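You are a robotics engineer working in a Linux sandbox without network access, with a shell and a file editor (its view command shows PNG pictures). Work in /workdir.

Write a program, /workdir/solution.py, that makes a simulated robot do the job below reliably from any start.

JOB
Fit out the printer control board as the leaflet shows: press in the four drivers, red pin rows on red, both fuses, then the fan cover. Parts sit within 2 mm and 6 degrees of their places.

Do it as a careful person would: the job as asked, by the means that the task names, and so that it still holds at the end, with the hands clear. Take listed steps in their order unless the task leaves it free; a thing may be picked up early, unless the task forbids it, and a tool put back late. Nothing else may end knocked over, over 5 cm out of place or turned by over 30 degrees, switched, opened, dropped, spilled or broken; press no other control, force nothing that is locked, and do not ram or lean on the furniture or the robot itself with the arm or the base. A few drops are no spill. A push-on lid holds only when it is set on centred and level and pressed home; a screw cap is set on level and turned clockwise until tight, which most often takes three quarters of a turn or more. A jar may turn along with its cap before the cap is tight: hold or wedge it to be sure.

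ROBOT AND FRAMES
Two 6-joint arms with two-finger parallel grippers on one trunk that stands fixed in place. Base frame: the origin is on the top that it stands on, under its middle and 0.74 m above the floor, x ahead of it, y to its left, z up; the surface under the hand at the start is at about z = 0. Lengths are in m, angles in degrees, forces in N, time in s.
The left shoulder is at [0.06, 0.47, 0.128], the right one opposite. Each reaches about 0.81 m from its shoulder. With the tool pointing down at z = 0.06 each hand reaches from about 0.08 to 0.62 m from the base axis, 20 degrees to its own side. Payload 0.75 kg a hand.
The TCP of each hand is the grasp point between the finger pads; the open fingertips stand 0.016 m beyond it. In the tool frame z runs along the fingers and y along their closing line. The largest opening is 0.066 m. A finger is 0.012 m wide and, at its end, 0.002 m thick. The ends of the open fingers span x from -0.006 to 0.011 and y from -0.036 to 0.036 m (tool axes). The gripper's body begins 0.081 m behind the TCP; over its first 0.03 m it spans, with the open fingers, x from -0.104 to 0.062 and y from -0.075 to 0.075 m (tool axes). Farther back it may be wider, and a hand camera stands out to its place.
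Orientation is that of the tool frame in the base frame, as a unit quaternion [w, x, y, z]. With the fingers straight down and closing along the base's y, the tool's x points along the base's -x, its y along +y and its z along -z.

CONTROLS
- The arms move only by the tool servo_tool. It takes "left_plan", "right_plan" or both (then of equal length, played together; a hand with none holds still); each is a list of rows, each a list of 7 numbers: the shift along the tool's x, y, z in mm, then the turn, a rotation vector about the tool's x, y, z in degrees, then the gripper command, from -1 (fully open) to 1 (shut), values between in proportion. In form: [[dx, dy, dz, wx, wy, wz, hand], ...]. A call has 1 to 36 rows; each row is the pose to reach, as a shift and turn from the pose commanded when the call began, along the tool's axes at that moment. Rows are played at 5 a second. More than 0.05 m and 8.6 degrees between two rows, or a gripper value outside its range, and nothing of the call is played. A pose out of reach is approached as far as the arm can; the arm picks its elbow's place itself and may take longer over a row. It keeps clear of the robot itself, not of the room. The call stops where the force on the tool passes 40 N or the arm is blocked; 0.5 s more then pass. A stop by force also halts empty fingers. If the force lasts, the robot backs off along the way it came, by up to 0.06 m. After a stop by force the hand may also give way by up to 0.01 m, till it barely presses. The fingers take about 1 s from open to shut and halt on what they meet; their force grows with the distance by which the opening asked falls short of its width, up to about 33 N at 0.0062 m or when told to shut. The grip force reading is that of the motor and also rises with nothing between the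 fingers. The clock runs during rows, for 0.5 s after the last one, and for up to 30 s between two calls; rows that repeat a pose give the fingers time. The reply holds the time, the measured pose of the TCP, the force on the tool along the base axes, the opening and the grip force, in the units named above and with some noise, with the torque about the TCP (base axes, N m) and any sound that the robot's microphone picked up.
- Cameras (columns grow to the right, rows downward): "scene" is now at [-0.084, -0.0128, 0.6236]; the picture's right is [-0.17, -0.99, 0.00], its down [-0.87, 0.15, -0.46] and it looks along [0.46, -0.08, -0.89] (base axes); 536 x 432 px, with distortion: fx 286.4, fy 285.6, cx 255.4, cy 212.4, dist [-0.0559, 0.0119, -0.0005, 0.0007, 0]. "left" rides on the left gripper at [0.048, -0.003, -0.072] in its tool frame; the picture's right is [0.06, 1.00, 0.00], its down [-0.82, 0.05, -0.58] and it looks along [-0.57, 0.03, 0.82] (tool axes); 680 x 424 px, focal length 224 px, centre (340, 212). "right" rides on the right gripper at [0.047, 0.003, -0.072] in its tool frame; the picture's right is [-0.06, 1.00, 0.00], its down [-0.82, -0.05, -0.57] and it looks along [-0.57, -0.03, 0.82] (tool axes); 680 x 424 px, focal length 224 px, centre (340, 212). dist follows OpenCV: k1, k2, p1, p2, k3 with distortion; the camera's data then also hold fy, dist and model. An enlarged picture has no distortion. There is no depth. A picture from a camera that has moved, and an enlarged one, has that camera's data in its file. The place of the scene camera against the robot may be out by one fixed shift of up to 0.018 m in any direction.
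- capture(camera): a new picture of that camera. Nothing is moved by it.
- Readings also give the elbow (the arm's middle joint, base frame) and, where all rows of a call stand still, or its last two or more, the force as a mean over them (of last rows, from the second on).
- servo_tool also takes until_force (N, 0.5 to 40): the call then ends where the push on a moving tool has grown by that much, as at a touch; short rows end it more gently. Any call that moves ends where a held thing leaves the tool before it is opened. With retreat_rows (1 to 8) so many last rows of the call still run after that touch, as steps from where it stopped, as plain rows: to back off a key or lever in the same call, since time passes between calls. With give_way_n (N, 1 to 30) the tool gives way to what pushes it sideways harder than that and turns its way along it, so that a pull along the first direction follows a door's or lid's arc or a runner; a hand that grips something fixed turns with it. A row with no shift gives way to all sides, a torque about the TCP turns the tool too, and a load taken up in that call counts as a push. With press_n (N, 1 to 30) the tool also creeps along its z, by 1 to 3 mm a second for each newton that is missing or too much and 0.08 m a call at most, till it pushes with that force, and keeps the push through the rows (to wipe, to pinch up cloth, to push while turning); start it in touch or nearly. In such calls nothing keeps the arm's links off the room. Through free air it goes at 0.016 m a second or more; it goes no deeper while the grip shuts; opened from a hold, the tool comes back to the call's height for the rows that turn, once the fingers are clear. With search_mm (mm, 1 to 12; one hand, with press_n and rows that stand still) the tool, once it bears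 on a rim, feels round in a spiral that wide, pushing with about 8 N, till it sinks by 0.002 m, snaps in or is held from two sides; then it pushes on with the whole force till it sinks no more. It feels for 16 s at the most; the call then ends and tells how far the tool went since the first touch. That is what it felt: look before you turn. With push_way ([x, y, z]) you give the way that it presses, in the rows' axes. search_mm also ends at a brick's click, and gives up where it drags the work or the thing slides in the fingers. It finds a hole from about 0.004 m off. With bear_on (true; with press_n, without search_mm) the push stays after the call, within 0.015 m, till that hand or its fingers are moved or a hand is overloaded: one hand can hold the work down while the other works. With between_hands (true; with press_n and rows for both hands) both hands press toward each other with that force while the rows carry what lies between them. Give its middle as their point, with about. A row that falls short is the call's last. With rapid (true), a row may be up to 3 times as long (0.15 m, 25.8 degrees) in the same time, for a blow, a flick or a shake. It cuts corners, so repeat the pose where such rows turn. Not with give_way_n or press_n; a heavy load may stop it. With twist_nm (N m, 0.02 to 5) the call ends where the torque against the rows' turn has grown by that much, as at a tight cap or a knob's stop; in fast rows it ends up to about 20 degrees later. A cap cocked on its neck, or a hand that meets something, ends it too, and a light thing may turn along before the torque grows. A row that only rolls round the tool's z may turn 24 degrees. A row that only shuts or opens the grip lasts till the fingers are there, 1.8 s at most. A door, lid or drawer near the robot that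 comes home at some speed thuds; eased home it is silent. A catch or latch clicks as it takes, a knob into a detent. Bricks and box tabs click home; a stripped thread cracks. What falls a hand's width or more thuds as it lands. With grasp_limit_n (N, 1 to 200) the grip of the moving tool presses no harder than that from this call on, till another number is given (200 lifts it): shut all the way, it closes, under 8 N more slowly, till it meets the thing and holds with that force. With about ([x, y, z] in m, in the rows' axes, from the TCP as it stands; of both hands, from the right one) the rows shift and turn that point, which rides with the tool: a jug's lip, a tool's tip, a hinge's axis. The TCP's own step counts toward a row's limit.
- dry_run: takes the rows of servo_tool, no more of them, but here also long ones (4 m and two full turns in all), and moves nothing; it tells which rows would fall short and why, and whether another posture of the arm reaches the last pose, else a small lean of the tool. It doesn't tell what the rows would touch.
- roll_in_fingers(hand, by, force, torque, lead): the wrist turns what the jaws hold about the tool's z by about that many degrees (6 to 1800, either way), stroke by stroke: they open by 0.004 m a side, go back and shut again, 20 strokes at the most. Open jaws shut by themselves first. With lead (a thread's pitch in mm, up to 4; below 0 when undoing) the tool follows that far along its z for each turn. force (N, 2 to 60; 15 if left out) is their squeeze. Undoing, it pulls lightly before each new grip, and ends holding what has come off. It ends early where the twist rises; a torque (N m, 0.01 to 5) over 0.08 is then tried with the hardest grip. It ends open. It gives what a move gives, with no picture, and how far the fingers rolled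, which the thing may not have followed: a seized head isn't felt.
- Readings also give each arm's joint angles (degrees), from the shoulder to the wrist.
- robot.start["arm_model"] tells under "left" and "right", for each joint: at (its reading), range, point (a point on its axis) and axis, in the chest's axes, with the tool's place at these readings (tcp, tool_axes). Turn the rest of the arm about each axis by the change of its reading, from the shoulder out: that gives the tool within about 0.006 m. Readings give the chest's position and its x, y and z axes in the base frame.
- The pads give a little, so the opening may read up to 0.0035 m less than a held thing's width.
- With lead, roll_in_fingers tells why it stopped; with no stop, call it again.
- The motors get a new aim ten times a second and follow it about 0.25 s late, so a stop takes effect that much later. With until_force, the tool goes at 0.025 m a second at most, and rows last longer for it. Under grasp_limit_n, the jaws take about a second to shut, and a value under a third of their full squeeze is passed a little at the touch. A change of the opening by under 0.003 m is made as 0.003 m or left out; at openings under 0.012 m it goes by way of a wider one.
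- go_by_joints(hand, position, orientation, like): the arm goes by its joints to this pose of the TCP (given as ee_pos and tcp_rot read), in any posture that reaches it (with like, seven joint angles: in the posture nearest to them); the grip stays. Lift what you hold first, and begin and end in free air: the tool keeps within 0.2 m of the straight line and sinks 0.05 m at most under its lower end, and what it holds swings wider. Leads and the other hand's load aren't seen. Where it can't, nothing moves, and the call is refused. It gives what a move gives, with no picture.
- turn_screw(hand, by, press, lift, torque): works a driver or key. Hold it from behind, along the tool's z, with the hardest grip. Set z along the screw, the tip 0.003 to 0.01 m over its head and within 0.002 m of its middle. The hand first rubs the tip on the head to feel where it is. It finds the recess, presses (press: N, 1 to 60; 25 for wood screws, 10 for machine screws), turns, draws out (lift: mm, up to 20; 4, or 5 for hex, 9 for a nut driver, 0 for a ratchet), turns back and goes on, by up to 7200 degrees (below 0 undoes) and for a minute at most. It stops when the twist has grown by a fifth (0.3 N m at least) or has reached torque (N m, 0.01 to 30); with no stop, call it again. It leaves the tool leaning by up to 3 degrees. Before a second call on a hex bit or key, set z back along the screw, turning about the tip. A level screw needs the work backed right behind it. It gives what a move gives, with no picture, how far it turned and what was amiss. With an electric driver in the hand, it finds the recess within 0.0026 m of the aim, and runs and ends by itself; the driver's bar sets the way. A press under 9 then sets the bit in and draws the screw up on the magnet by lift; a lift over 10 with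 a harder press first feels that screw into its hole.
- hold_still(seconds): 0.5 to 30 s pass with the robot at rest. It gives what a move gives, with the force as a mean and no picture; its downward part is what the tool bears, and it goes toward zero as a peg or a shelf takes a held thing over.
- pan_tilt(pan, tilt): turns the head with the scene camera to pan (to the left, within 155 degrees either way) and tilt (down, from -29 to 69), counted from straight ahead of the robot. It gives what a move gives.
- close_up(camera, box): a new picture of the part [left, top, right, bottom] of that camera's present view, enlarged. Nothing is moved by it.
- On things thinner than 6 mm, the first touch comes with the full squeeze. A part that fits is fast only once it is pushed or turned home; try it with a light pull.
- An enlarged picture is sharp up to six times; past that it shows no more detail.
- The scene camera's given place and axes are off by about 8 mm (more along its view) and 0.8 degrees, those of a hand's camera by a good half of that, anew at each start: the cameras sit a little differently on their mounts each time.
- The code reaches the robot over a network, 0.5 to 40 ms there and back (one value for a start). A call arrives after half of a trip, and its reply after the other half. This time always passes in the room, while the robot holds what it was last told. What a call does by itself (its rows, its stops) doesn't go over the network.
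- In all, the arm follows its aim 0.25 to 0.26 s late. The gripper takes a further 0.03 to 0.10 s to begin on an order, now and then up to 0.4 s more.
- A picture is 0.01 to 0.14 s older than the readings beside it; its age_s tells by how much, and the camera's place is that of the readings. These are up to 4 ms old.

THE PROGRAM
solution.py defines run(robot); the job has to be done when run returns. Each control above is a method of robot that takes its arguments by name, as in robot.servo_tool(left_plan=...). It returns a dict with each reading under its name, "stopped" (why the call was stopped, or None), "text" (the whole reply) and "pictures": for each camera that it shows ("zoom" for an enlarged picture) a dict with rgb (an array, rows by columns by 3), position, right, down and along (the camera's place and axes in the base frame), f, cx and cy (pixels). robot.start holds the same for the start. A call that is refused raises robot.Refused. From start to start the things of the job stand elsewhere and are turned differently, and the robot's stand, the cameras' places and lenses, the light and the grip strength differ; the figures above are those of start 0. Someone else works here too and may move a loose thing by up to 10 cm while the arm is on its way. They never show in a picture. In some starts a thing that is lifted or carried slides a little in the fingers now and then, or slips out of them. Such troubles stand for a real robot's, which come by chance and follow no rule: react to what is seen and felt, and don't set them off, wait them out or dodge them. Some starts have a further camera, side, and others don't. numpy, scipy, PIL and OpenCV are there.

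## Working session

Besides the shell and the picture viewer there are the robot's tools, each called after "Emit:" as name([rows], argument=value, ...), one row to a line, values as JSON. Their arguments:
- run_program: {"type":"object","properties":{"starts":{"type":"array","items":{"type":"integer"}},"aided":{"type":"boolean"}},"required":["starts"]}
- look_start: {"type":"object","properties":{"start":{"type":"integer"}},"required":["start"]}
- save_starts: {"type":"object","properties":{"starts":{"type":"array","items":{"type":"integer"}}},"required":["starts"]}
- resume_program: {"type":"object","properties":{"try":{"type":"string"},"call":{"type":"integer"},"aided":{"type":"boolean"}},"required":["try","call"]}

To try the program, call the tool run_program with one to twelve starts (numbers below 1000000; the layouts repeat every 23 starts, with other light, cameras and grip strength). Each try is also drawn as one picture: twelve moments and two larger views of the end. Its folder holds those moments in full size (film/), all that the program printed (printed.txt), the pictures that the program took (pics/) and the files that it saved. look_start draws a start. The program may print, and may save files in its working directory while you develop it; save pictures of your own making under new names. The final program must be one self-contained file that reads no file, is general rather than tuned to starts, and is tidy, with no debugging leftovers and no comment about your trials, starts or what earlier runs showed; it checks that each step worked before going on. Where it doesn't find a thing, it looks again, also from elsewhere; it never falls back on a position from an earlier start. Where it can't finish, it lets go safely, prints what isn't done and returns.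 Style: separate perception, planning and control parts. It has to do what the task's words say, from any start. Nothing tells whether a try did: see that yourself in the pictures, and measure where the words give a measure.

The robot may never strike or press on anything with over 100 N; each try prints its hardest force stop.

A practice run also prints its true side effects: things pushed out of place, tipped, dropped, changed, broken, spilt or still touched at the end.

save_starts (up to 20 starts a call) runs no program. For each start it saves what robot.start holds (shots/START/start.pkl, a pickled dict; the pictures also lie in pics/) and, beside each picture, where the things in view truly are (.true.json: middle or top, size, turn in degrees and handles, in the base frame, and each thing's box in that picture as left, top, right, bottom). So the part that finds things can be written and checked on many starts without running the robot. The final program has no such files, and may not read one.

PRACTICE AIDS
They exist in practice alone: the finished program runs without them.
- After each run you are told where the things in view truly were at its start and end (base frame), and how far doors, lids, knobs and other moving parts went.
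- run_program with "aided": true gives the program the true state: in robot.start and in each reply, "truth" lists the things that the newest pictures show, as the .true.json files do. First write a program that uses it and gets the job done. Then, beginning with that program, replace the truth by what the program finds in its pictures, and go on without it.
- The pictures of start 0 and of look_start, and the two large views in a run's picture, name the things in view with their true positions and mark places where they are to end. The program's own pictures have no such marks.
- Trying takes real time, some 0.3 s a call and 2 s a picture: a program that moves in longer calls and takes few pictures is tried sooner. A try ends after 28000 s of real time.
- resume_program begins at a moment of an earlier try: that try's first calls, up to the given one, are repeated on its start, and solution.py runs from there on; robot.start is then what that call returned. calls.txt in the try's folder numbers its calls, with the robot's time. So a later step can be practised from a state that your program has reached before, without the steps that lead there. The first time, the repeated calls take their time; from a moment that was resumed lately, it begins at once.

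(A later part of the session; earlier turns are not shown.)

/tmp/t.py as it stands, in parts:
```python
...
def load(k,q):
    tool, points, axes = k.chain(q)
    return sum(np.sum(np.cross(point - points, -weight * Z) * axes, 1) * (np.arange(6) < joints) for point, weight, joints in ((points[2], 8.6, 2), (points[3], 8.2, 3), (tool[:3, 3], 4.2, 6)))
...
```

Emit:
run_program(starts=[0])

```text
start 0: the program crashed; ended at 80 s after 77 calls; force stops 0; side effects: none; picture: runs/018_start0/film.png
truly, at the start (base frame, m): white motor driver middle [0.406, -0.221, 0.008], turned -156.0 degrees; white motor driver middle [0.138, -0.162, 0.008], turned -119.0 degrees; purple motor driver middle [0.329, -0.172, 0.008], turned 161.0 degrees; green motor driver middle [0.407, -0.117, 0.008], turned -51.0 degrees; red blade fuse middle [0.395, -0.186, 0.002], turned -135.0 degrees; blue blade fuse middle [0.292, 0.098, 0.002], turned -90.0 degrees; fan cover middle [0.246, 0.178, 0.024], turned 178.0 degrees; control board leaflet middle [0.598, -0.006, 0.133], turned -86.0 degrees; yellow air duct middle [0.364, 0.231, 0.011], turned -90.0 degrees; green air duct middle [0.42, 0.241, 0.011], turned -90.0 degrees; fuse holder middle [0.235, -0.198, 0.006], turned -90.0 degrees; fan shroud middle [0.39, 0.31, 0.023], turned -90.0 degrees; carriage front plate middle [0.27, 0.325, 0.014], turned -90.0 degrees; hot end middle [0.403, 0.375, 0.011], turned -90.0 degrees
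truly, at the end (base frame, m): white motor driver middle [0.406, -0.221, 0.008], turned -156.0 degrees; white motor driver middle [0.138, -0.162, 0.008], turned -119.0 degrees; purple motor driver middle [0.329, -0.172, 0.008], turned 161.0 degrees; green motor driver middle [0.407, -0.117, 0.008], turned -51.0 degrees; red blade fuse middle [0.395, -0.186, 0.002], turned -135.0 degrees; blue blade fuse middle [0.292, 0.098, 0.002], turned -90.0 degrees; fan cover middle [0.246, 0.178, 0.024], turned 178.0 degrees; fuse holder middle [0.235, -0.198, 0.006], turned -90.0 degrees; yellow air duct middle [0.364, 0.231, 0.011], turned -90.0 degrees; control board leaflet middle [0.598, -0.006, 0.133], turned -86.0 degrees; green air duct middle [0.42, 0.241, 0.011], turned -90.0 degrees; fan shroud middle [0.39, 0.31, 0.023], turned -90.0 degrees; carriage front plate middle [0.27, 0.325, 0.014], turned -90.0 degrees; hot end middle [0.403, 0.375, 0.011], turned -90.0 degrees
l 0 0 hov [-0.95 -0.24  0.11] n 2 0.12 sunk [-0.39  0.43 -1.12] grip [ 0.13  0.09 -0.19] [0.23 0.18 0.  ] up [0.09 0.27 0.29]
l 0 0 hov [-1.25 -0.12  2.9 ] n 7 0.59 sunk [-0.2  -0.51  0.15] grip [-0.61  0.54 -0.68] [-0.61  0.54 -0.58] up [-1.09 -0.09 -0.58]
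l 0 0 hov [ 0.38 -0.04  2.81] n 5 0.28 sunk [ 0.18 -0.22  0.02] grip [ 0.   -0.21  0.1 ] [ 0.1  -0.3   0.39] up [0.49 0.14 0.91]
l -48 90 hov [-0.05  0.4   2.35] n 7 0.33 sunk [-0.39  0.15 -0.22] grip [-0.33 -0.96  1.01] [-0.49 -0.97  1.11] up [-1.25  0.19  0.33]
l -48 90 hov [-0.17  0.5   2.54] n 7 0.44 sunk [ 0.51  0.21 -0.81] grip [ 0.11  0.5  -1.31] [ 0.2  -0.05 -0.37] up [-0.66 -0.38  0.36]
l -48 90 hov [ 0.29 -0.17  2.85] n 0 0.17 sunk [ 1.14 -0.26 -0.38] grip [-0.02 -0.31  0.5 ] [ 0.1   0.52 -0.31] up [ 0.43 -0.34  0.09]
Traceback (most recent call last):
  File "solution.py", line 404, in run
    a.follow([a.joints_for(shifted(T,Z*0.04))])
    ~~~~~~~~^^^^^^^^^^^^^^^^^^^^^^^^^^^^^^^^^^^
  File "solution.py", line 273, in follow
    self.play(aims + aims[-1:])
    ~~~~~~~~~^^^^^^^^^^^^^^^^^^
  File "solution.py", line 245, in play
    stopped = self.servo([[*(step[:3, 3] / MM).tolist(), *np.degrees(rotvec(step)).tolist(), self.command]
  File "solution.py", line 230, in servo
    self.take(self.robot.servo_tool(**{self.side + "_plan": rows}))
              ~~~~~~~~~~~~~~~~~~~~~^^^^^^^^^^^^^^^^^^^^^^^^^^^^^^^
Refused: row 2 steps farther than a row can; nothing moved
```

```bash
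cd /workdir; df -h . | tail -1; ls runs/015_start0 runs/015_start0/pics; cat runs/015_start0/pics/*zoom*.json | head -30; cat runs/015_start0/calls.txt | head -20; python3 - <<'E'
import pickle
s=pickle.load(open('/workdir/shots/0/start.pkl','rb')); print({k:(v if k!='rgb' else v.shape) for k,v in s['pictures']['left'].items()})
E
```

```text
/dev/vda        252G  1.9G   80G   3% /
runs/015_start0:
calls.txt
film
film.png
log.pkl
pics
printed.txt
solution.py

runs/015_start0/pics:
000_left.json
000_left.png
000_right.json
000_right.png
000_scene.json
000_scene.png
007_left.json
007_left.png
008_zoom.json
008_zoom.png
012_left.json
012_left.png
013_zoom.json
013_zoom.png
016_left.json
016_left.png
017_zoom.json
017_zoom.png
021_left.json
021_left.png
022_zoom.json
022_zoom.png
{"position": [0.2766, 0.2571, 0.1697], "right": [0.9984, 0.0347, -0.0459], "down": [0.0488, -0.0898, 0.9948], "along": [0.0303, -0.9953, -0.0913], "f": 313.9, "cx": 349.8, "cy": 158.1, "age_s": 0.053}{"position": [0.2764, 0.2574, 0.1693], "right": [0.9983, 0.0346, -0.0475], "down": [0.0505, -0.0907, 0.9946], "along": [0.0302, -0.9952, -0.0922], "f": 314.0, "cx": 349.1, "cy": 156.7, "age_s": 0.023}{"position": [0.2762, 0.2574, 0.1689], "right": [0.9983, 0.0348, -0.0485], "down": [0.0516, -0.0914, 0.9945], "along": [0.0302, -0.9952, -0.093], "f": 314.0, "cx": 349.1, "cy": 156.7, "age_s": 0.041}{"position": [0.2759, 0.2576, 0.1683], "right": [0.9982, 0.035, -0.0497], "down": [0.0527, -0.0922, 0.9943], "along": [0.0302, -0.9952, -0.0938], "f": 314.6, "cx": 349.1, "cy": 155.9, "age_s": 0.024}1 2.4 s go_by_joints
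2 3.8 s go_by_joints
3 6.1 s go_by_joints
4 6.8 s go_by_joints
5 8.5 s servo_tool
6 8.5 s capture
7 8.5 s close_up
8 10.4 s go_by_joints
9 12.1 s servo_tool
10 12.1 s capture
11 12.1 s close_up
12 12.8 s go_by_joints
13 15.3 s servo_tool
14 15.3 s capture
15 15.4 s close_up
16 18.4 s go_by_joints
17 20.3 s servo_tool
18 20.3 s capture
19 20.3 s close_up
{'position': array([0.3055, 0.0306, 0.2884]), 'right': array([-0.0577,  0.9983,  0.0121]), 'down': array([0.8205, 0.0406, 0.5702]), 'along': array([ 0.5687,  0.0429, -0.8215]), 'f': 224.4, 'cx': 340.0, 'cy': 212.0, 'age_s': 0.022, 'rgb': (424, 680, 3)}
```

```bash
cd /workdir && ls -la . src exp tools dev data && cat src/a_geometry.py
```

```text
.:
total 68
drwxr-xr-x 12 agent agent  4096 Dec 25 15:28 .
drwxr-xr-x 22 root  root   4096 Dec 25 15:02 ..
drwxr-xr-x  2 agent agent  4096 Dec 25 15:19 data
drwxr-xr-x  2 agent agent  4096 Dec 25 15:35 dev
drwxr-xr-x  2 agent agent  4096 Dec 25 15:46 exp
drwxr-xr-x  2 agent agent  4096 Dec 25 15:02 pics
drwxr-xr-x 19 agent agent  4096 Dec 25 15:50 runs
drwxr-xr-x 25 agent agent  4096 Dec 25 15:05 shots
-rw-r--r--  1 agent agent 19594 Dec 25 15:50 solution.py
drwxr-xr-x  2 agent agent  4096 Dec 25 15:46 src
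drwxr-xr-x  3 agent agent  4096 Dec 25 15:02 start0
drwxr-xr-x  2 agent agent  4096 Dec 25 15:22 tools
drwxr-xr-x  2 agent agent  4096 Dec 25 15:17 v

data:
total 133556
drwxr-xr-x  2 agent agent     4096 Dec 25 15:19 .
drwxr-xr-x 12 agent agent     4096 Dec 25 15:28 ..
-rw-r--r--  1 agent agent 79625798 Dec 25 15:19 board0.pkl
-rw-r--r--  1 agent agent 57126702 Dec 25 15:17 views0.pkl

dev:
total 56
drwxr-xr-x  2 agent agent  4096 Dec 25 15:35 .
drwxr-xr-x 12 agent agent  4096 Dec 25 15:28 ..
-rw-r--r--  1 agent agent  4695 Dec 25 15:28 board.py
-rw-r--r--  1 agent agent  1657 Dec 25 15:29 cover.py
-rw-r--r--  1 agent agent 14934 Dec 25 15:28 fplaces.pkl
-rw-r--r--  1 agent agent  1797 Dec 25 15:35 fric.py
-rw-r--r--  1 agent agent  2130 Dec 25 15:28 kin.py
-rw-r--r--  1 agent agent  3040 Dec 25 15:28 parts.py
-rw-r--r--  1 agent agent  5562 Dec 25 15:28 places3.pkl

exp:
total 44
drwxr-xr-x  2 agent agent 4096 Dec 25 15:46 .
drwxr-xr-x 12 agent agent 4096 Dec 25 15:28 ..
-rw-r--r--  1 agent agent  566 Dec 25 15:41 body.py
-rw-r--r--  1 agent agent 2456 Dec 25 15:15 common.py
-rw-r--r--  1 agent agent  716 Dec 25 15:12 joints.py
-rw-r--r--  1 agent agent 1257 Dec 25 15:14 joints2.py
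-rw-r--r--  1 agent agent 1172 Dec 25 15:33 joints3.py
-rw-r--r--  1 agent agent 1364 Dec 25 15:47 noise.py
-rw-r--r--  1 agent agent 1189 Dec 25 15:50 settle.py
-rw-r--r--  1 agent agent 1536 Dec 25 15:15 views.py
-rw-r--r--  1 agent agent 1518 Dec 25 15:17 views2.py

src:
total 48
drwxr-xr-x  2 agent agent  4096 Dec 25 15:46 .
drwxr-xr-x 12 agent agent  4096 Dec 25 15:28 ..
-rw-r--r--  1 agent agent  5718 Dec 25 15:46 a_geometry.py
-rw-r--r--  1 agent agent 14523 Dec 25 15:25 b_vision.py
-rw-r--r--  1 agent agent  3629 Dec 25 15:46 c_models.py
-rw-r--r--  1 agent agent 10231 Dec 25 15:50 h_control.py

tools:
total 20
drwxr-xr-x  2 agent agent 4096 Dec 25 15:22 .
drwxr-xr-x 12 agent agent 4096 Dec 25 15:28 ..
-rw-r--r--  1 agent agent 2077 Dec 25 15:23 ba.py
-rw-r--r--  1 agent agent  991 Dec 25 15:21 lib.py
-rw-r--r--  1 agent agent  726 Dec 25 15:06 mont.py
import itertools
import math
from dataclasses import dataclass, field

import cv2
import numpy as np
from scipy import ndimage
from scipy.spatial.transform import Rotation

MM = 1e-3
X, Y, Z = np.eye(3)


# ======================================================================================
# Geometry: poses are 4x4 matrices, lengths are in metres, angles in radians
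# ======================================================================================

def unit(v):
    v = np.asarray(v, float)
    return v / (np.linalg.norm(v, axis=-1, keepdims=True) + 1e-12)


def rot(vector):
    """The rotation matrix of a rotation vector."""
    return cv2.Rodrigues(np.asarray(vector, float).reshape(3, 1))[0]


def turn(axis, degrees):
    return rot(unit(axis) * math.radians(degrees))


def rotvec(matrix):
    return Rotation.from_matrix(matrix[:3, :3]).as_rotvec()


def pose(rotation=None, position=(0, 0, 0)):
    out = np.eye(4)
    if rotation is not None:
        out[:3, :3] = rotation
    out[:3, 3] = position
    return out


def shifted(frame, shift):
    return pose(frame[:3, :3], frame[:3, 3] + shift)


def inverse(frame):
    return pose(frame[:3, :3].T, -frame[:3, :3].T @ frame[:3, 3])


def apply(frame, points):
    return np.asarray(points) @ frame[:3, :3].T + frame[:3, 3]


def blend(a, b, share):
    """The pose that lies a share of the straight way from a to b."""
    return pose(a[:3, :3] @ rot(share * rotvec(inverse(a) @ b)), a[:3, 3] + share * (b[:3, 3] - a[:3, 3]))


def gap(a, b):
    """Distance (m) and angle (degrees) between two poses."""
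    return float(np.linalg.norm(a[:3, 3] - b[:3, 3])), math.degrees(np.linalg.norm(rotvec(inverse(a) @ b)))


def angle_between(a, b):
    return math.degrees(math.acos(np.clip(unit(a) @ unit(b), -1, 1)))


def align(a, b):
    """The least rotation that takes direction a to direction b."""
    return turn(np.cross(a, b), angle_between(a, b))


def axes_from(y, z):
    """Right-handed axes with this z, and y as near to the given one as may be."""
    z = unit(z)
    x = unit(np.cross(y, z))
    return np.column_stack([x, np.cross(z, x), z])


def wrap(angle):
    return (angle + math.pi) % (2 * math.pi) - math.pi


class Kinematics:
    """One arm: waist, shoulder, elbow, forearm roll, wrist pitch and wrist roll."""

    USED = [0, 1, 3, 4, 5, 6]

    def __init__(self, model, chest):
        points = np.array(model["point"])[self.USED] + chest
        axes = np.array(model["axis"])[self.USED]
        tcp = np.array(model["tcp"]) + chest
        self.shoulder = points[1]
        self.upper, self.fore, self.tool = (np.linalg.norm(a - b) for a, b in (
            (points[2], points[1]), (points[4], points[2]), (tcp, points[4])))
        self.signs = np.sign([axes[0, 2], 1, 1, axes[3] @ (points[4] - points[2]), 1, axes[5] @ (tcp - points[4])])
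        at = self.from_reading(model["at"])
        outward = np.array([math.cos(at[0]), math.sin(at[0]), 0])
        self.crank = math.atan2((points[2] - points[1]) @ outward, points[2, 2] - points[1, 2]) - at[1]
        self.limits = np.sort(np.radians(np.array(model["range"])[self.USED]) * self.signs[:, None], axis=1)

    def from_reading(self, degrees):
        return np.radians(np.array(degrees)[self.USED]) * self.signs

    def to_reading(self, q):
        return np.insert(np.degrees(q * self.signs), 2, 0.0).tolist()

    def chain(self, q):
        """The tool's pose, with a point on each joint's axis and the axes."""
        waist = rot(Z * q[0])
        elbow = self.shoulder + self.upper * (waist @ rot(Y * (q[1] + self.crank)))[:, 2]
        fore = waist @ rot(Y * (q[1] + q[2]))
        wrist = elbow + self.fore * fore[:, 2]
        rolled = fore @ rot(Z * q[3])
        tool = rolled @ rot(Y * q[4]) @ rot(Z * q[5])
        points = np.array([self.shoulder, self.shoulder, elbow, wrist, wrist, wrist])
        axes = np.array([Z, waist[:, 1], waist[:, 1], fore[:, 2], rolled[:, 1], tool[:, 2]])
        return pose(tool, wrist + self.tool * tool[:, 2]), points, axes

    def forward(self, q):
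        return self.chain(q)[0]

    def jacobian(self, q):
        tool, points, axes = self.chain(q)
        return np.vstack([np.cross(axes, tool[:3, 3] - points).T, axes.T])

    def refine(self, q, tool):
        """The joint angles near q that give a tool pose."""
        now = self.forward(q)
        miss = np.concatenate([tool[:3, 3] - now[:3, 3], rotvec(tool @ inverse(now))])
        weights = np.array([12.0, 12.0, 12.0, 1.0, 1.0, 1.0])
        jacobian = self.jacobian(q) * weights[:, None]
        return q + np.linalg.solve(jacobian.T @ jacobian + np.eye(6), jacobian.T @ (weights * miss))

    def solve(self, tool, margin=0.0):
        """Joint angles for a tool pose (elbow up, wrist bent down), or None where there are none."""
        reach = tool[:3, 3] - self.tool * tool[:3, 2] - self.shoulder
        span = np.linalg.norm(reach)
        bend = (span ** 2 - self.upper ** 2 - self.fore ** 2) / (2 * self.upper * self.fore)
        if abs(bend) >= 1:
            return None
        bend = math.acos(bend)
        lean = math.atan2(math.hypot(reach[0], reach[1]), reach[2]) - math.atan2(
            self.fore * math.sin(bend), self.upper + self.fore * math.cos(bend))
        heading = math.atan2(reach[1], reach[0])
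        rest = (rot(Z * heading) @ rot(Y * (lean + bend))).T @ tool[:3, :3]
        q = np.array([heading, lean - self.crank, bend + self.crank, math.atan2(rest[1, 2], rest[0, 2]),
                      math.acos(np.clip(rest[2, 2], -1, 1)), math.atan2(rest[2, 1], -rest[2, 0])])
        inside = np.all(q > self.limits[:, 0] + margin) and np.all(q < self.limits[:, 1] - margin)
        return q if inside else None
```

```bash
cd /workdir && cat src/b_vision.py src/c_models.py
```

```text
# ======================================================================================
# Perception: colours, block models and their fit to pictures
# ======================================================================================

TABLE_TINT = np.array([1.0, 0.83, 0.60], np.float32)    # the wood under white light

# name: hue, its tolerance (degrees), ranges of saturation and of brightness (the table's is 1)
MATERIALS = {
    "table": (33, 14, (0.27, 0.62), (0.13, 3.0)),
    "red": (0, 14, (0.42, 1.1), (0.13, 3.0)),
    "blue": (219, 17, (0.42, 1.1), (0.20, 3.0)),
    "green": (132, 28, (0.33, 1.1), (0.13, 3.0)),
    "purple": (275, 28, (0.28, 1.1), (0.14, 3.0)),
    "white": (0, 999, (-1.0, 0.21), (0.33, 3.0)),
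    "metal": (0, 999, (-1.0, 0.23), (0.20, 3.0)),
    "gold": (45, 14, (0.60, 1.1), (0.15, 3.0)),
    "dark": (0, 999, (-1.0, 1.1), (-1.0, 0.40)),
    "finger": (0, 999, (-1.0, 1.1), (-1.0, 0.42)),
}
MATERIAL_INDEX = {name: i for i, name in enumerate(MATERIALS)}


def soft_within(values, low, high, softness):
    return np.clip(np.minimum(values - low, high - values) / softness + 0.5, 0, 1)


class Picture:
    """A picture of a hand camera; white holds the channel values of white that is as bright as the table."""

    def __init__(self, data, white):
        self.rgb = data["rgb"].astype(np.float32) / white
        self.f = data["f"]
        self.centre = np.array([data["cx"], data["cy"]]) - 0.5
        self.size = np.array(self.rgb.shape[1::-1])
        self._maps = {}
        self._hsv = None

    def project(self, points):
        return points[..., :2] / np.maximum(points[..., 2:], 1e-4) * self.f + self.centre

    def rays(self, pixels):
        flat = (np.asarray(pixels, float) - self.centre) / self.f
        return np.concatenate([flat, np.ones_like(flat[..., :1])], axis=-1)

    def holds(self, pixels, margin=0):
        return np.all((pixels >= margin) & (pixels <= self.size - 1 - margin), axis=-1)

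    def likeness(self, material):
        """For each pixel, from 0 to 1, how much it looks like the material."""
        if material not in self._maps:
            if self._hsv is None:
                self._hsv = cv2.split(cv2.cvtColor(cv2.GaussianBlur(self.rgb, (0, 0), 0.7) + 0.015, cv2.COLOR_RGB2HSV))
            hue, saturation, value = self._hsv
            centre, tolerance, saturations, values = MATERIALS[material]
            self._maps[material] = (soft_within((hue - centre + 180) % 360 - 180, -tolerance, tolerance, 10)
                                    * soft_within(saturation, *saturations, 0.10)
                                    * soft_within(value, *values, 0.08)).astype(np.float32)
        return self._maps[material]


def sample(image, pixels):
    """The image's values at fractional pixels, given as rows x columns x 2."""
    pixels = pixels.astype(np.float32)
    return cv2.remap(image, pixels[..., 0], pixels[..., 1], cv2.INTER_LINEAR, borderMode=cv2.BORDER_REPLICATE)


class Shape:
    """A rigid thing made of blocks: (material, x range, y range, z range) in mm.

    Two more ranges give x and y at the second z, for a block that tapers. A material that ends
    in "?" takes up room, but its edges are not looked for.
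    """

    FACES = [(0, 3, 1, 2), (4, 7, 6, 5), (0, 5, 4, 1), (2, 7, 3, 6), (0, 6, 2, 4), (1, 7, 5, 3)]
    EDGES = [(a, a | bit) for bit in (1, 2, 4) for a in range(8) if not a & bit]

    def __init__(self, blocks, spacing):
        self.materials = [block[0].rstrip("?") for block in blocks]
        self.kinds = np.array([MATERIAL_INDEX[name] for name in self.materials] + [-1])
        self.blocks = np.array([self.block_corners(*block[1:]) for block in blocks]) * MM
        self.corners = self.blocks.reshape(-1, 3)
        self.middle = (self.corners.min(0) + self.corners.max(0)) / 2
        self.radius = np.linalg.norm(self.corners - self.middle, axis=1).max()
        quads = self.blocks[:, self.FACES] / MM
        normals = unit(np.cross(quads[:, :, 1] - quads[:, :, 0], quads[:, :, 3] - quads[:, :, 2]))
        normals *= np.sign(np.sum(normals * (quads.mean(2) - quads.mean((1, 2))[:, None]), -1, keepdims=True))
        self.normals = normals.transpose(1, 0, 2).astype(np.float32)
        self.offsets = np.sum(normals * quads.mean(2), -1).T * MM
        spots = [(index, a, b, (step + 0.5) / count)
                 for index, block in enumerate(blocks) if not block[0].endswith("?") for a, b in self.EDGES
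                 for count in [int(np.linalg.norm(self.blocks[index, a] - self.blocks[index, b]) / spacing / MM + 0.4)]
                 for step in range(count)]
        self.owners, self.starts, self.ends, self.shares = map(np.array, zip(*spots))
        spans = self.blocks[self.owners, self.ends] - self.blocks[self.owners, self.starts]
        self.edge_points = self.blocks[self.owners, self.starts] + self.shares[:, None] * spans
        self.directions = unit(spans)

    @staticmethod
    def block_corners(xs, ys, zs, far_xs=None, far_ys=None):
        levels = ((xs, ys), (far_xs or xs, far_ys or ys))
        return [(levels[k][0][i], levels[k][1][j], zs[k]) for i in (0, 1) for j in (0, 1) for k in (0, 1)]

    def cast(self, place, rays):
        """Depth, block (-1 for none) and face that camera rays meet, with the shape at a place."""
        origin = -place[:3, :3].T @ place[:3, 3]
        rates = (rays @ place[:3, :3]).astype(np.float32) @ self.normals.transpose(0, 2, 1) + np.float32(1e-9)
        depths = (self.offsets - self.normals @ origin).astype(np.float32)[:, None] / rates
        entries = np.where(rates < 0, depths, np.float32(-1))
        near = entries.max(0)
        near[(near > np.where(rates < 0, np.float32(9), depths).min(0)) | (near < 0)] = np.inf
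        block = near.argmin(1)
        rows = np.arange(len(rays))
        depth = near[rows, block]
        return depth, np.where(np.isfinite(depth), block, -1), entries[:, rows, block].argmax(0)

    def hides(self, place, points):
        """Which of these points (camera frame) the shape stands in front of."""
        return self.cast(place, points)[0] < 0.995


@dataclass
class Edges:
    """Points on the edges of a shape that a picture should show, with the materials on their two sides."""
    picture: Picture
    index: np.ndarray
    before: np.ndarray
    after: np.ndarray


def edge_lines(shape, place, picture, index):
    points = apply(place, shape.edge_points[index])
    pixels = picture.project(points)
    along = unit(picture.project(points + 0.1 * MM * shape.directions[index] @ place[:3, :3].T) - pixels)
    return points, pixels, np.column_stack([-along[:, 1], along[:, 0]])


def visible_edges(shape, place, picture, hidden=None):
    index = np.arange(len(shape.edge_points))
    points, pixels, normals = edge_lines(shape, place, picture, index)
    keep = picture.holds(pixels, 5) & (points[:, 2] > 0.01)
    if hidden is not None:
        keep[keep] = ~hidden(points[keep])
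    index, points, pixels, normals = index[keep], points[keep], pixels[keep], normals[keep]
    side = normals * (0.06 * MM * picture.f / points[:, 2:])
    depth_a, block_a, face_a = shape.cast(place, picture.rays(pixels - side))
    depth_b, block_b, face_b = shape.cast(place, picture.rays(pixels + side))
    before, after = shape.kinds[block_a], shape.kinds[block_b]
    in_front = np.abs(np.minimum(depth_a, depth_b) - points[:, 2]) < 0.5 * MM
    own = (block_a == shape.owners[index]) | (block_b == shape.owners[index])
    stepped = np.maximum(depth_a, depth_b) > points[:, 2] + 2 * MM
    keep = in_front & own & ((before != after) | (face_a != face_b) | stepped)
    return Edges(picture, index[keep], before[keep], after[keep])


def find_edges(shape, place, edges, reach, sharp):
    """Looks across each edge for the step between its two materials or, if sharp, for the steepest change.

    Returns for each edge point where the step lies, the normal and a weight from 0 to 1.
    """
    picture = edges.picture
    points, pixels, normals = edge_lines(shape, place, picture, edges.index)
    stride = np.maximum(reach * picture.f / points[:, 2] / 8, 0.5)
    steps = np.arange(-11, 12)
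    track = pixels[:, None] + normals[:, None] * (stride[:, None] * steps)[..., None]
    sides = np.zeros((2,) + track.shape[:2], np.float32)
    for material in set(shape.materials):
        kind = MATERIAL_INDEX[material]
        for values, kinds in zip(sides, (edges.before, edges.after)):
            if np.any(kinds == kind):
                values[kinds == kind] = sample(picture.likeness(material), track[kinds == kind])
    plain = [(kinds < 0) | (kinds == MATERIAL_INDEX["dark"]) for kinds in (edges.before, edges.after)]
    for this, other in ((0, 1), (1, 0)):
        rows = plain[this] & ~plain[other]
        sides[this][rows] = 1 - sides[other][rows]
    contrast = sides[0] - sides[1]
    response = np.clip(sum(contrast[:, 3 - k:20 - k] - contrast[:, 3 + k:20 + k] for k in (1, 2, 3)) / 5, 0, 1)
    if sharp:
        colours = np.sqrt(np.maximum(sample(picture.rgb, track), 0) + 0.02)
        change = np.linalg.norm(colours[:, 4:21] - colours[:, 2:19], axis=2)
        fitting = np.where((edges.before == edges.after)[:, None], 0.5 * sides[0][:, 3:20], 0.15 + response)
        response = change / (change.max(1, keepdims=True) + 0.06) * np.minimum(fitting, 1)
    best = (response * (1 - 0.5 * (steps[3:20] / 8) ** 2)).argmax(1).clip(1, 15)
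    rows = np.arange(len(best))
    left, top, right = (response[rows, best + k] for k in (-1, 0, 1))
    fraction = np.clip((right - left) / (2 * np.maximum(2 * top - left - right, 1e-3)), -0.5, 0.5)
    return pixels + normals * ((best - 8 + fraction) * stride)[:, None], normals, top


@dataclass
class Fit:
    """A shape's pose in the camera's frame, the share of its edges that were found there and their count."""
    place: np.ndarray
    quality: float = 0.0
    count: int = 0
    information: np.ndarray = None


def fit_shape(shape, place, pictures, reaches, hidden=None, trust=(20 * MM, 15.0)):
    """Moves a shape from a guessed place until its edges lie on those in pictures of one camera pose.

    reaches are the search distances (m) of the rounds; trust is how far (m, degrees) the guess may be off.
    """
    guess, result = place, Fit(place)
    prior = np.diag([trust[0] ** -2] * 3 + [math.radians(trust[1]) ** -2] * 3)
    for reach in reaches:
        views = [visible_edges(shape, place, picture, hidden) for picture in pictures]
        views = [edges for edges in views if len(edges.index) >= 6]
        if not views:
            return Fit(place)
        found = [find_edges(shape, place, edges, reach, reach <= 0.6 * MM) for edges in views]
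        local = np.vstack([shape.edge_points[edges.index] for edges in views])
        targets = np.vstack([edges.picture.rays(f[0])[:, :2] for edges, f in zip(views, found)])
        normals, weights = np.vstack([f[1] for f in found]), np.concatenate([f[2] for f in found])
        pixel = np.concatenate([np.full(len(edges.index), 1 / edges.picture.f) for edges in views])
        for scale in (0.6, 0.35, 0.2, 0.2):
            points = apply(place, local)
            pivot = apply(place, shape.middle)
            flat = points[:, :2] / points[:, 2:]
            misses = np.sum((targets - flat) * normals, 1) * points[:, 2]
            spread = np.maximum(scale * reach, 0.6 * pixel * points[:, 2])
            gradient = np.column_stack([normals, -np.sum(flat * normals, 1)])
            jacobian = np.hstack([gradient, np.cross(points - pivot, gradient)])
            strength = weights / (1 + (misses / spread) ** 2) ** 2 / (3 * spread) ** 2
            information = jacobian.T @ (jacobian * strength[:, None])
            strayed = np.concatenate([pivot - apply(guess, shape.middle), rotvec(place[:3, :3] @ guess[:3, :3].T)])
            step = np.linalg.solve(information + prior, jacobian.T @ (strength * misses) - prior @ strayed)
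            rotation = rot(step[3:])
            place = pose(rotation, pivot + step[:3] - rotation @ pivot) @ place
        outline = np.concatenate([edges.before != edges.after for edges in views])
        agreed = np.minimum(weights * 2, 1) * (np.abs(misses) < 2 * spread)
        result = Fit(place, float(agreed[outline].mean()) if outline.any() else 0.0, int(agreed.sum()), information)
    return result


def scan(shape, places, picture, cell, leeway):
    """Slides the shape's coloured silhouette, at each of some places, over the picture by up to leeway (m).

    Returns (score, place) pairs, the best first. A score is the area (mm^2) that fits less that which does not.
    """
    depth = apply(places[0], shape.middle)[2]
    zoom = min(depth / (cell * picture.f), 1.0)
    pad = int((leeway + 2 * shape.radius) * picture.f * zoom / depth) + 2
    size = np.maximum(np.round(picture.size * zoom).astype(int), 1)
    zoom = size / picture.size
    gains = {}
    for material in set(shape.materials) - {"dark"}:
        gain = picture.likeness(material) - 0.35 - 0.25 * picture.likeness("table") + 0.2 * picture.likeness("dark")
        gains[MATERIAL_INDEX[material]] = np.pad(cv2.resize(gain, tuple(size), interpolation=cv2.INTER_AREA), pad)
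    slack = int(leeway * picture.f * zoom[0] / depth) + 1
    results = []
    for place in places:
        corners = (picture.project(apply(place, shape.corners)) + 0.5) * zoom - 0.5
        low = np.maximum(np.floor(corners.min(0)).astype(int), slack - pad)
        high = np.minimum(np.ceil(corners.max(0)).astype(int) + 1, size + pad - slack)
        if np.any(high <= low):
            continue
        grid = np.stack(np.meshgrid(np.arange(low[0], high[0]), np.arange(low[1], high[1])), axis=-1)
        kinds = shape.kinds[shape.cast(place, picture.rays((grid.reshape(-1, 2) + 0.5) / zoom - 0.5))[1]]
        window = tuple(slice(low[i] + pad - slack, high[i] + pad + slack) for i in (1, 0))
        total = sum(cv2.matchTemplate(gain[window], (kinds == kind).reshape(grid.shape[:2]).astype(np.float32),
                                      cv2.TM_CCORR) for kind, gain in gains.items())
        row, column = np.unravel_index(total.argmax(), total.shape)
        middle = apply(place, shape.middle)
        moved = picture.rays(picture.project(middle) + (np.array([column, row]) - slack) / zoom) * middle[2]
        area = (middle[2] / (picture.f * zoom[0] * MM)) ** 2
        results.append((float(total[row, column]) * area, shifted(place, moved - middle)))
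    return sorted(results, key=lambda result: -result[0])



# ======================================================================================
# Perception: what the things look like (mm)
# ======================================================================================

def span(middle, half):
    return middle - half, middle + half


def finger_blocks(opening, grown=0.0):
    """The two fingers in the tool frame."""
    half, g = opening / MM / 2, grown
    blocks = []
    for s in (-1, 1):
        tip, knuckle, root = ((s * (half - g), s * (half + thick + g)) for thick in (0.64, 17.3, 22.0))
        blocks.append(("finger", (-0.5 - g, 9.35 + g), tip, (16 + g, -24), (-7.5 - g, 17.7 + g), knuckle))
        blocks.append(("finger?", (-7.5 - g, 17.7 + g), knuckle, (-24, -56), (-14 - g, 25 + g), root))
    return blocks


def driver_blocks(colour):
    """Pin rows along x, the red one at +y; z = 0 is where the headers sit on the socket."""
    length = span(0, 10.17)
    blocks = [(colour, length, span(0, 7.6), (2.5, 4.07)), (colour, span(0, 7.0), span(0, 4.8), (4.07, 16.0))]
    for stripe, s in (("red", 1), ("blue", -1)):
        blocks += [(stripe, length, (s * 5.2, s * 7.6), heights) for heights in ((0, 2.5), (4.07, 5.3))]
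        blocks += [("gold", span((i - 3.5) * 2.54, 0.45), span(s * 6.35, 0.45), (-6.0, 0)) for i in range(8)]
    return blocks


def fuse_blocks(colour):
    """Blades side by side along y; z = 0 is where the body sits on the socket."""
    blocks = [(colour, span(0, 2.0), span(0, 9.0), (0, 10.25)), (colour, span(0, 2.55), span(0, 9.55), (10.25, 12.2))]
    for s in (1, -1):
        blocks.append(("metal", span(0, 0.45), (s * 1.95, s * 7.25), (-5.25, 0)))
        blocks.append(("metal", span(0, 0.45), (s * 1.95, s * 7.25), (-5.25, -6.5), span(0, 0.2), (s * 2.65, s * 6.55)))
    return blocks


def cover_blocks():
    """A bridge along y with the fan on top; z = 0 is the underside of its feet."""
    width = span(0, 24.0)
    blocks = [("red", width, span(0, 88.0), (44, 48)), ("dark", span(0, 20), span(0, 20), (48, 58))]
    for y in (-83, 83):
        blocks += [("red", width, span(y, 5.0), (16, 44)), ("red", width, span(y, 6.5), (0, 16))]
    return blocks


DRIVER_SOCKETS = [(18.0, y, 19.1) for y in (48, 16, -16, -48)]
FUSE_SOCKETS = [(-34.0, y, 19.0) for y in (45, 5)]
COVER_SEAT = (18.0, 0.0, 3.5)


def board_blocks():
    """The origin is on the table under the middle of the base plate; the fuse sockets are toward -x."""
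    pcb = 10.6
    blocks = [("metal", span(0, 61.7), span(0, 93.7), (0, 3.5)), ("dark", span(0, 51.8), span(0, 74.75), (9.0, pcb)),
              ("green", (-49.9, -40.1), (-64.0, -46.1), (pcb, 21.3)), ("dark?", span(-28, 4), (-64, -47), (pcb, 22))]
    for (x, y, top), label in zip(DRIVER_SOCKETS, ("white", "white", "purple", "green")):
        blocks += [(label, (-9.6, 1.6), span(y, 9.1), (pcb, pcb + 0.02)),
                   ("white", (42.15, 48.05), span(y, 6.2), (pcb, 17.3)),
                   ("dark?", span(x, 12.4), span(y, 7.24), (pcb, top - 1.3))]
        for stripe, s in (("red", 1), ("blue", -1)):
            rail = (y + s * 7.25, y + s * 9.9)
            blocks += [(stripe, span(x, 10.1), rail, (top - 1.2, top), span(x, 10.1), (y + s * 8.0, y + s * 9.9)),
                       (stripe + "?", span(x, 10.1), rail, (pcb, top - 1.2)),
                       ("dark?", (x + s * 10.1, x + s * 12.4), span(y, 9.9), (pcb, top))]
    blocks += [("dark", span(x, 4.1), span(y, 10.85), (pcb, top)) for x, y, top in FUSE_SOCKETS]
    return blocks + [("metal?", span(COVER_SEAT[0], 3), span(y, 3), (3.5, 15.8)) for y in (-83, 83)]


BOARD = Shape(board_blocks(), 3.0)
```

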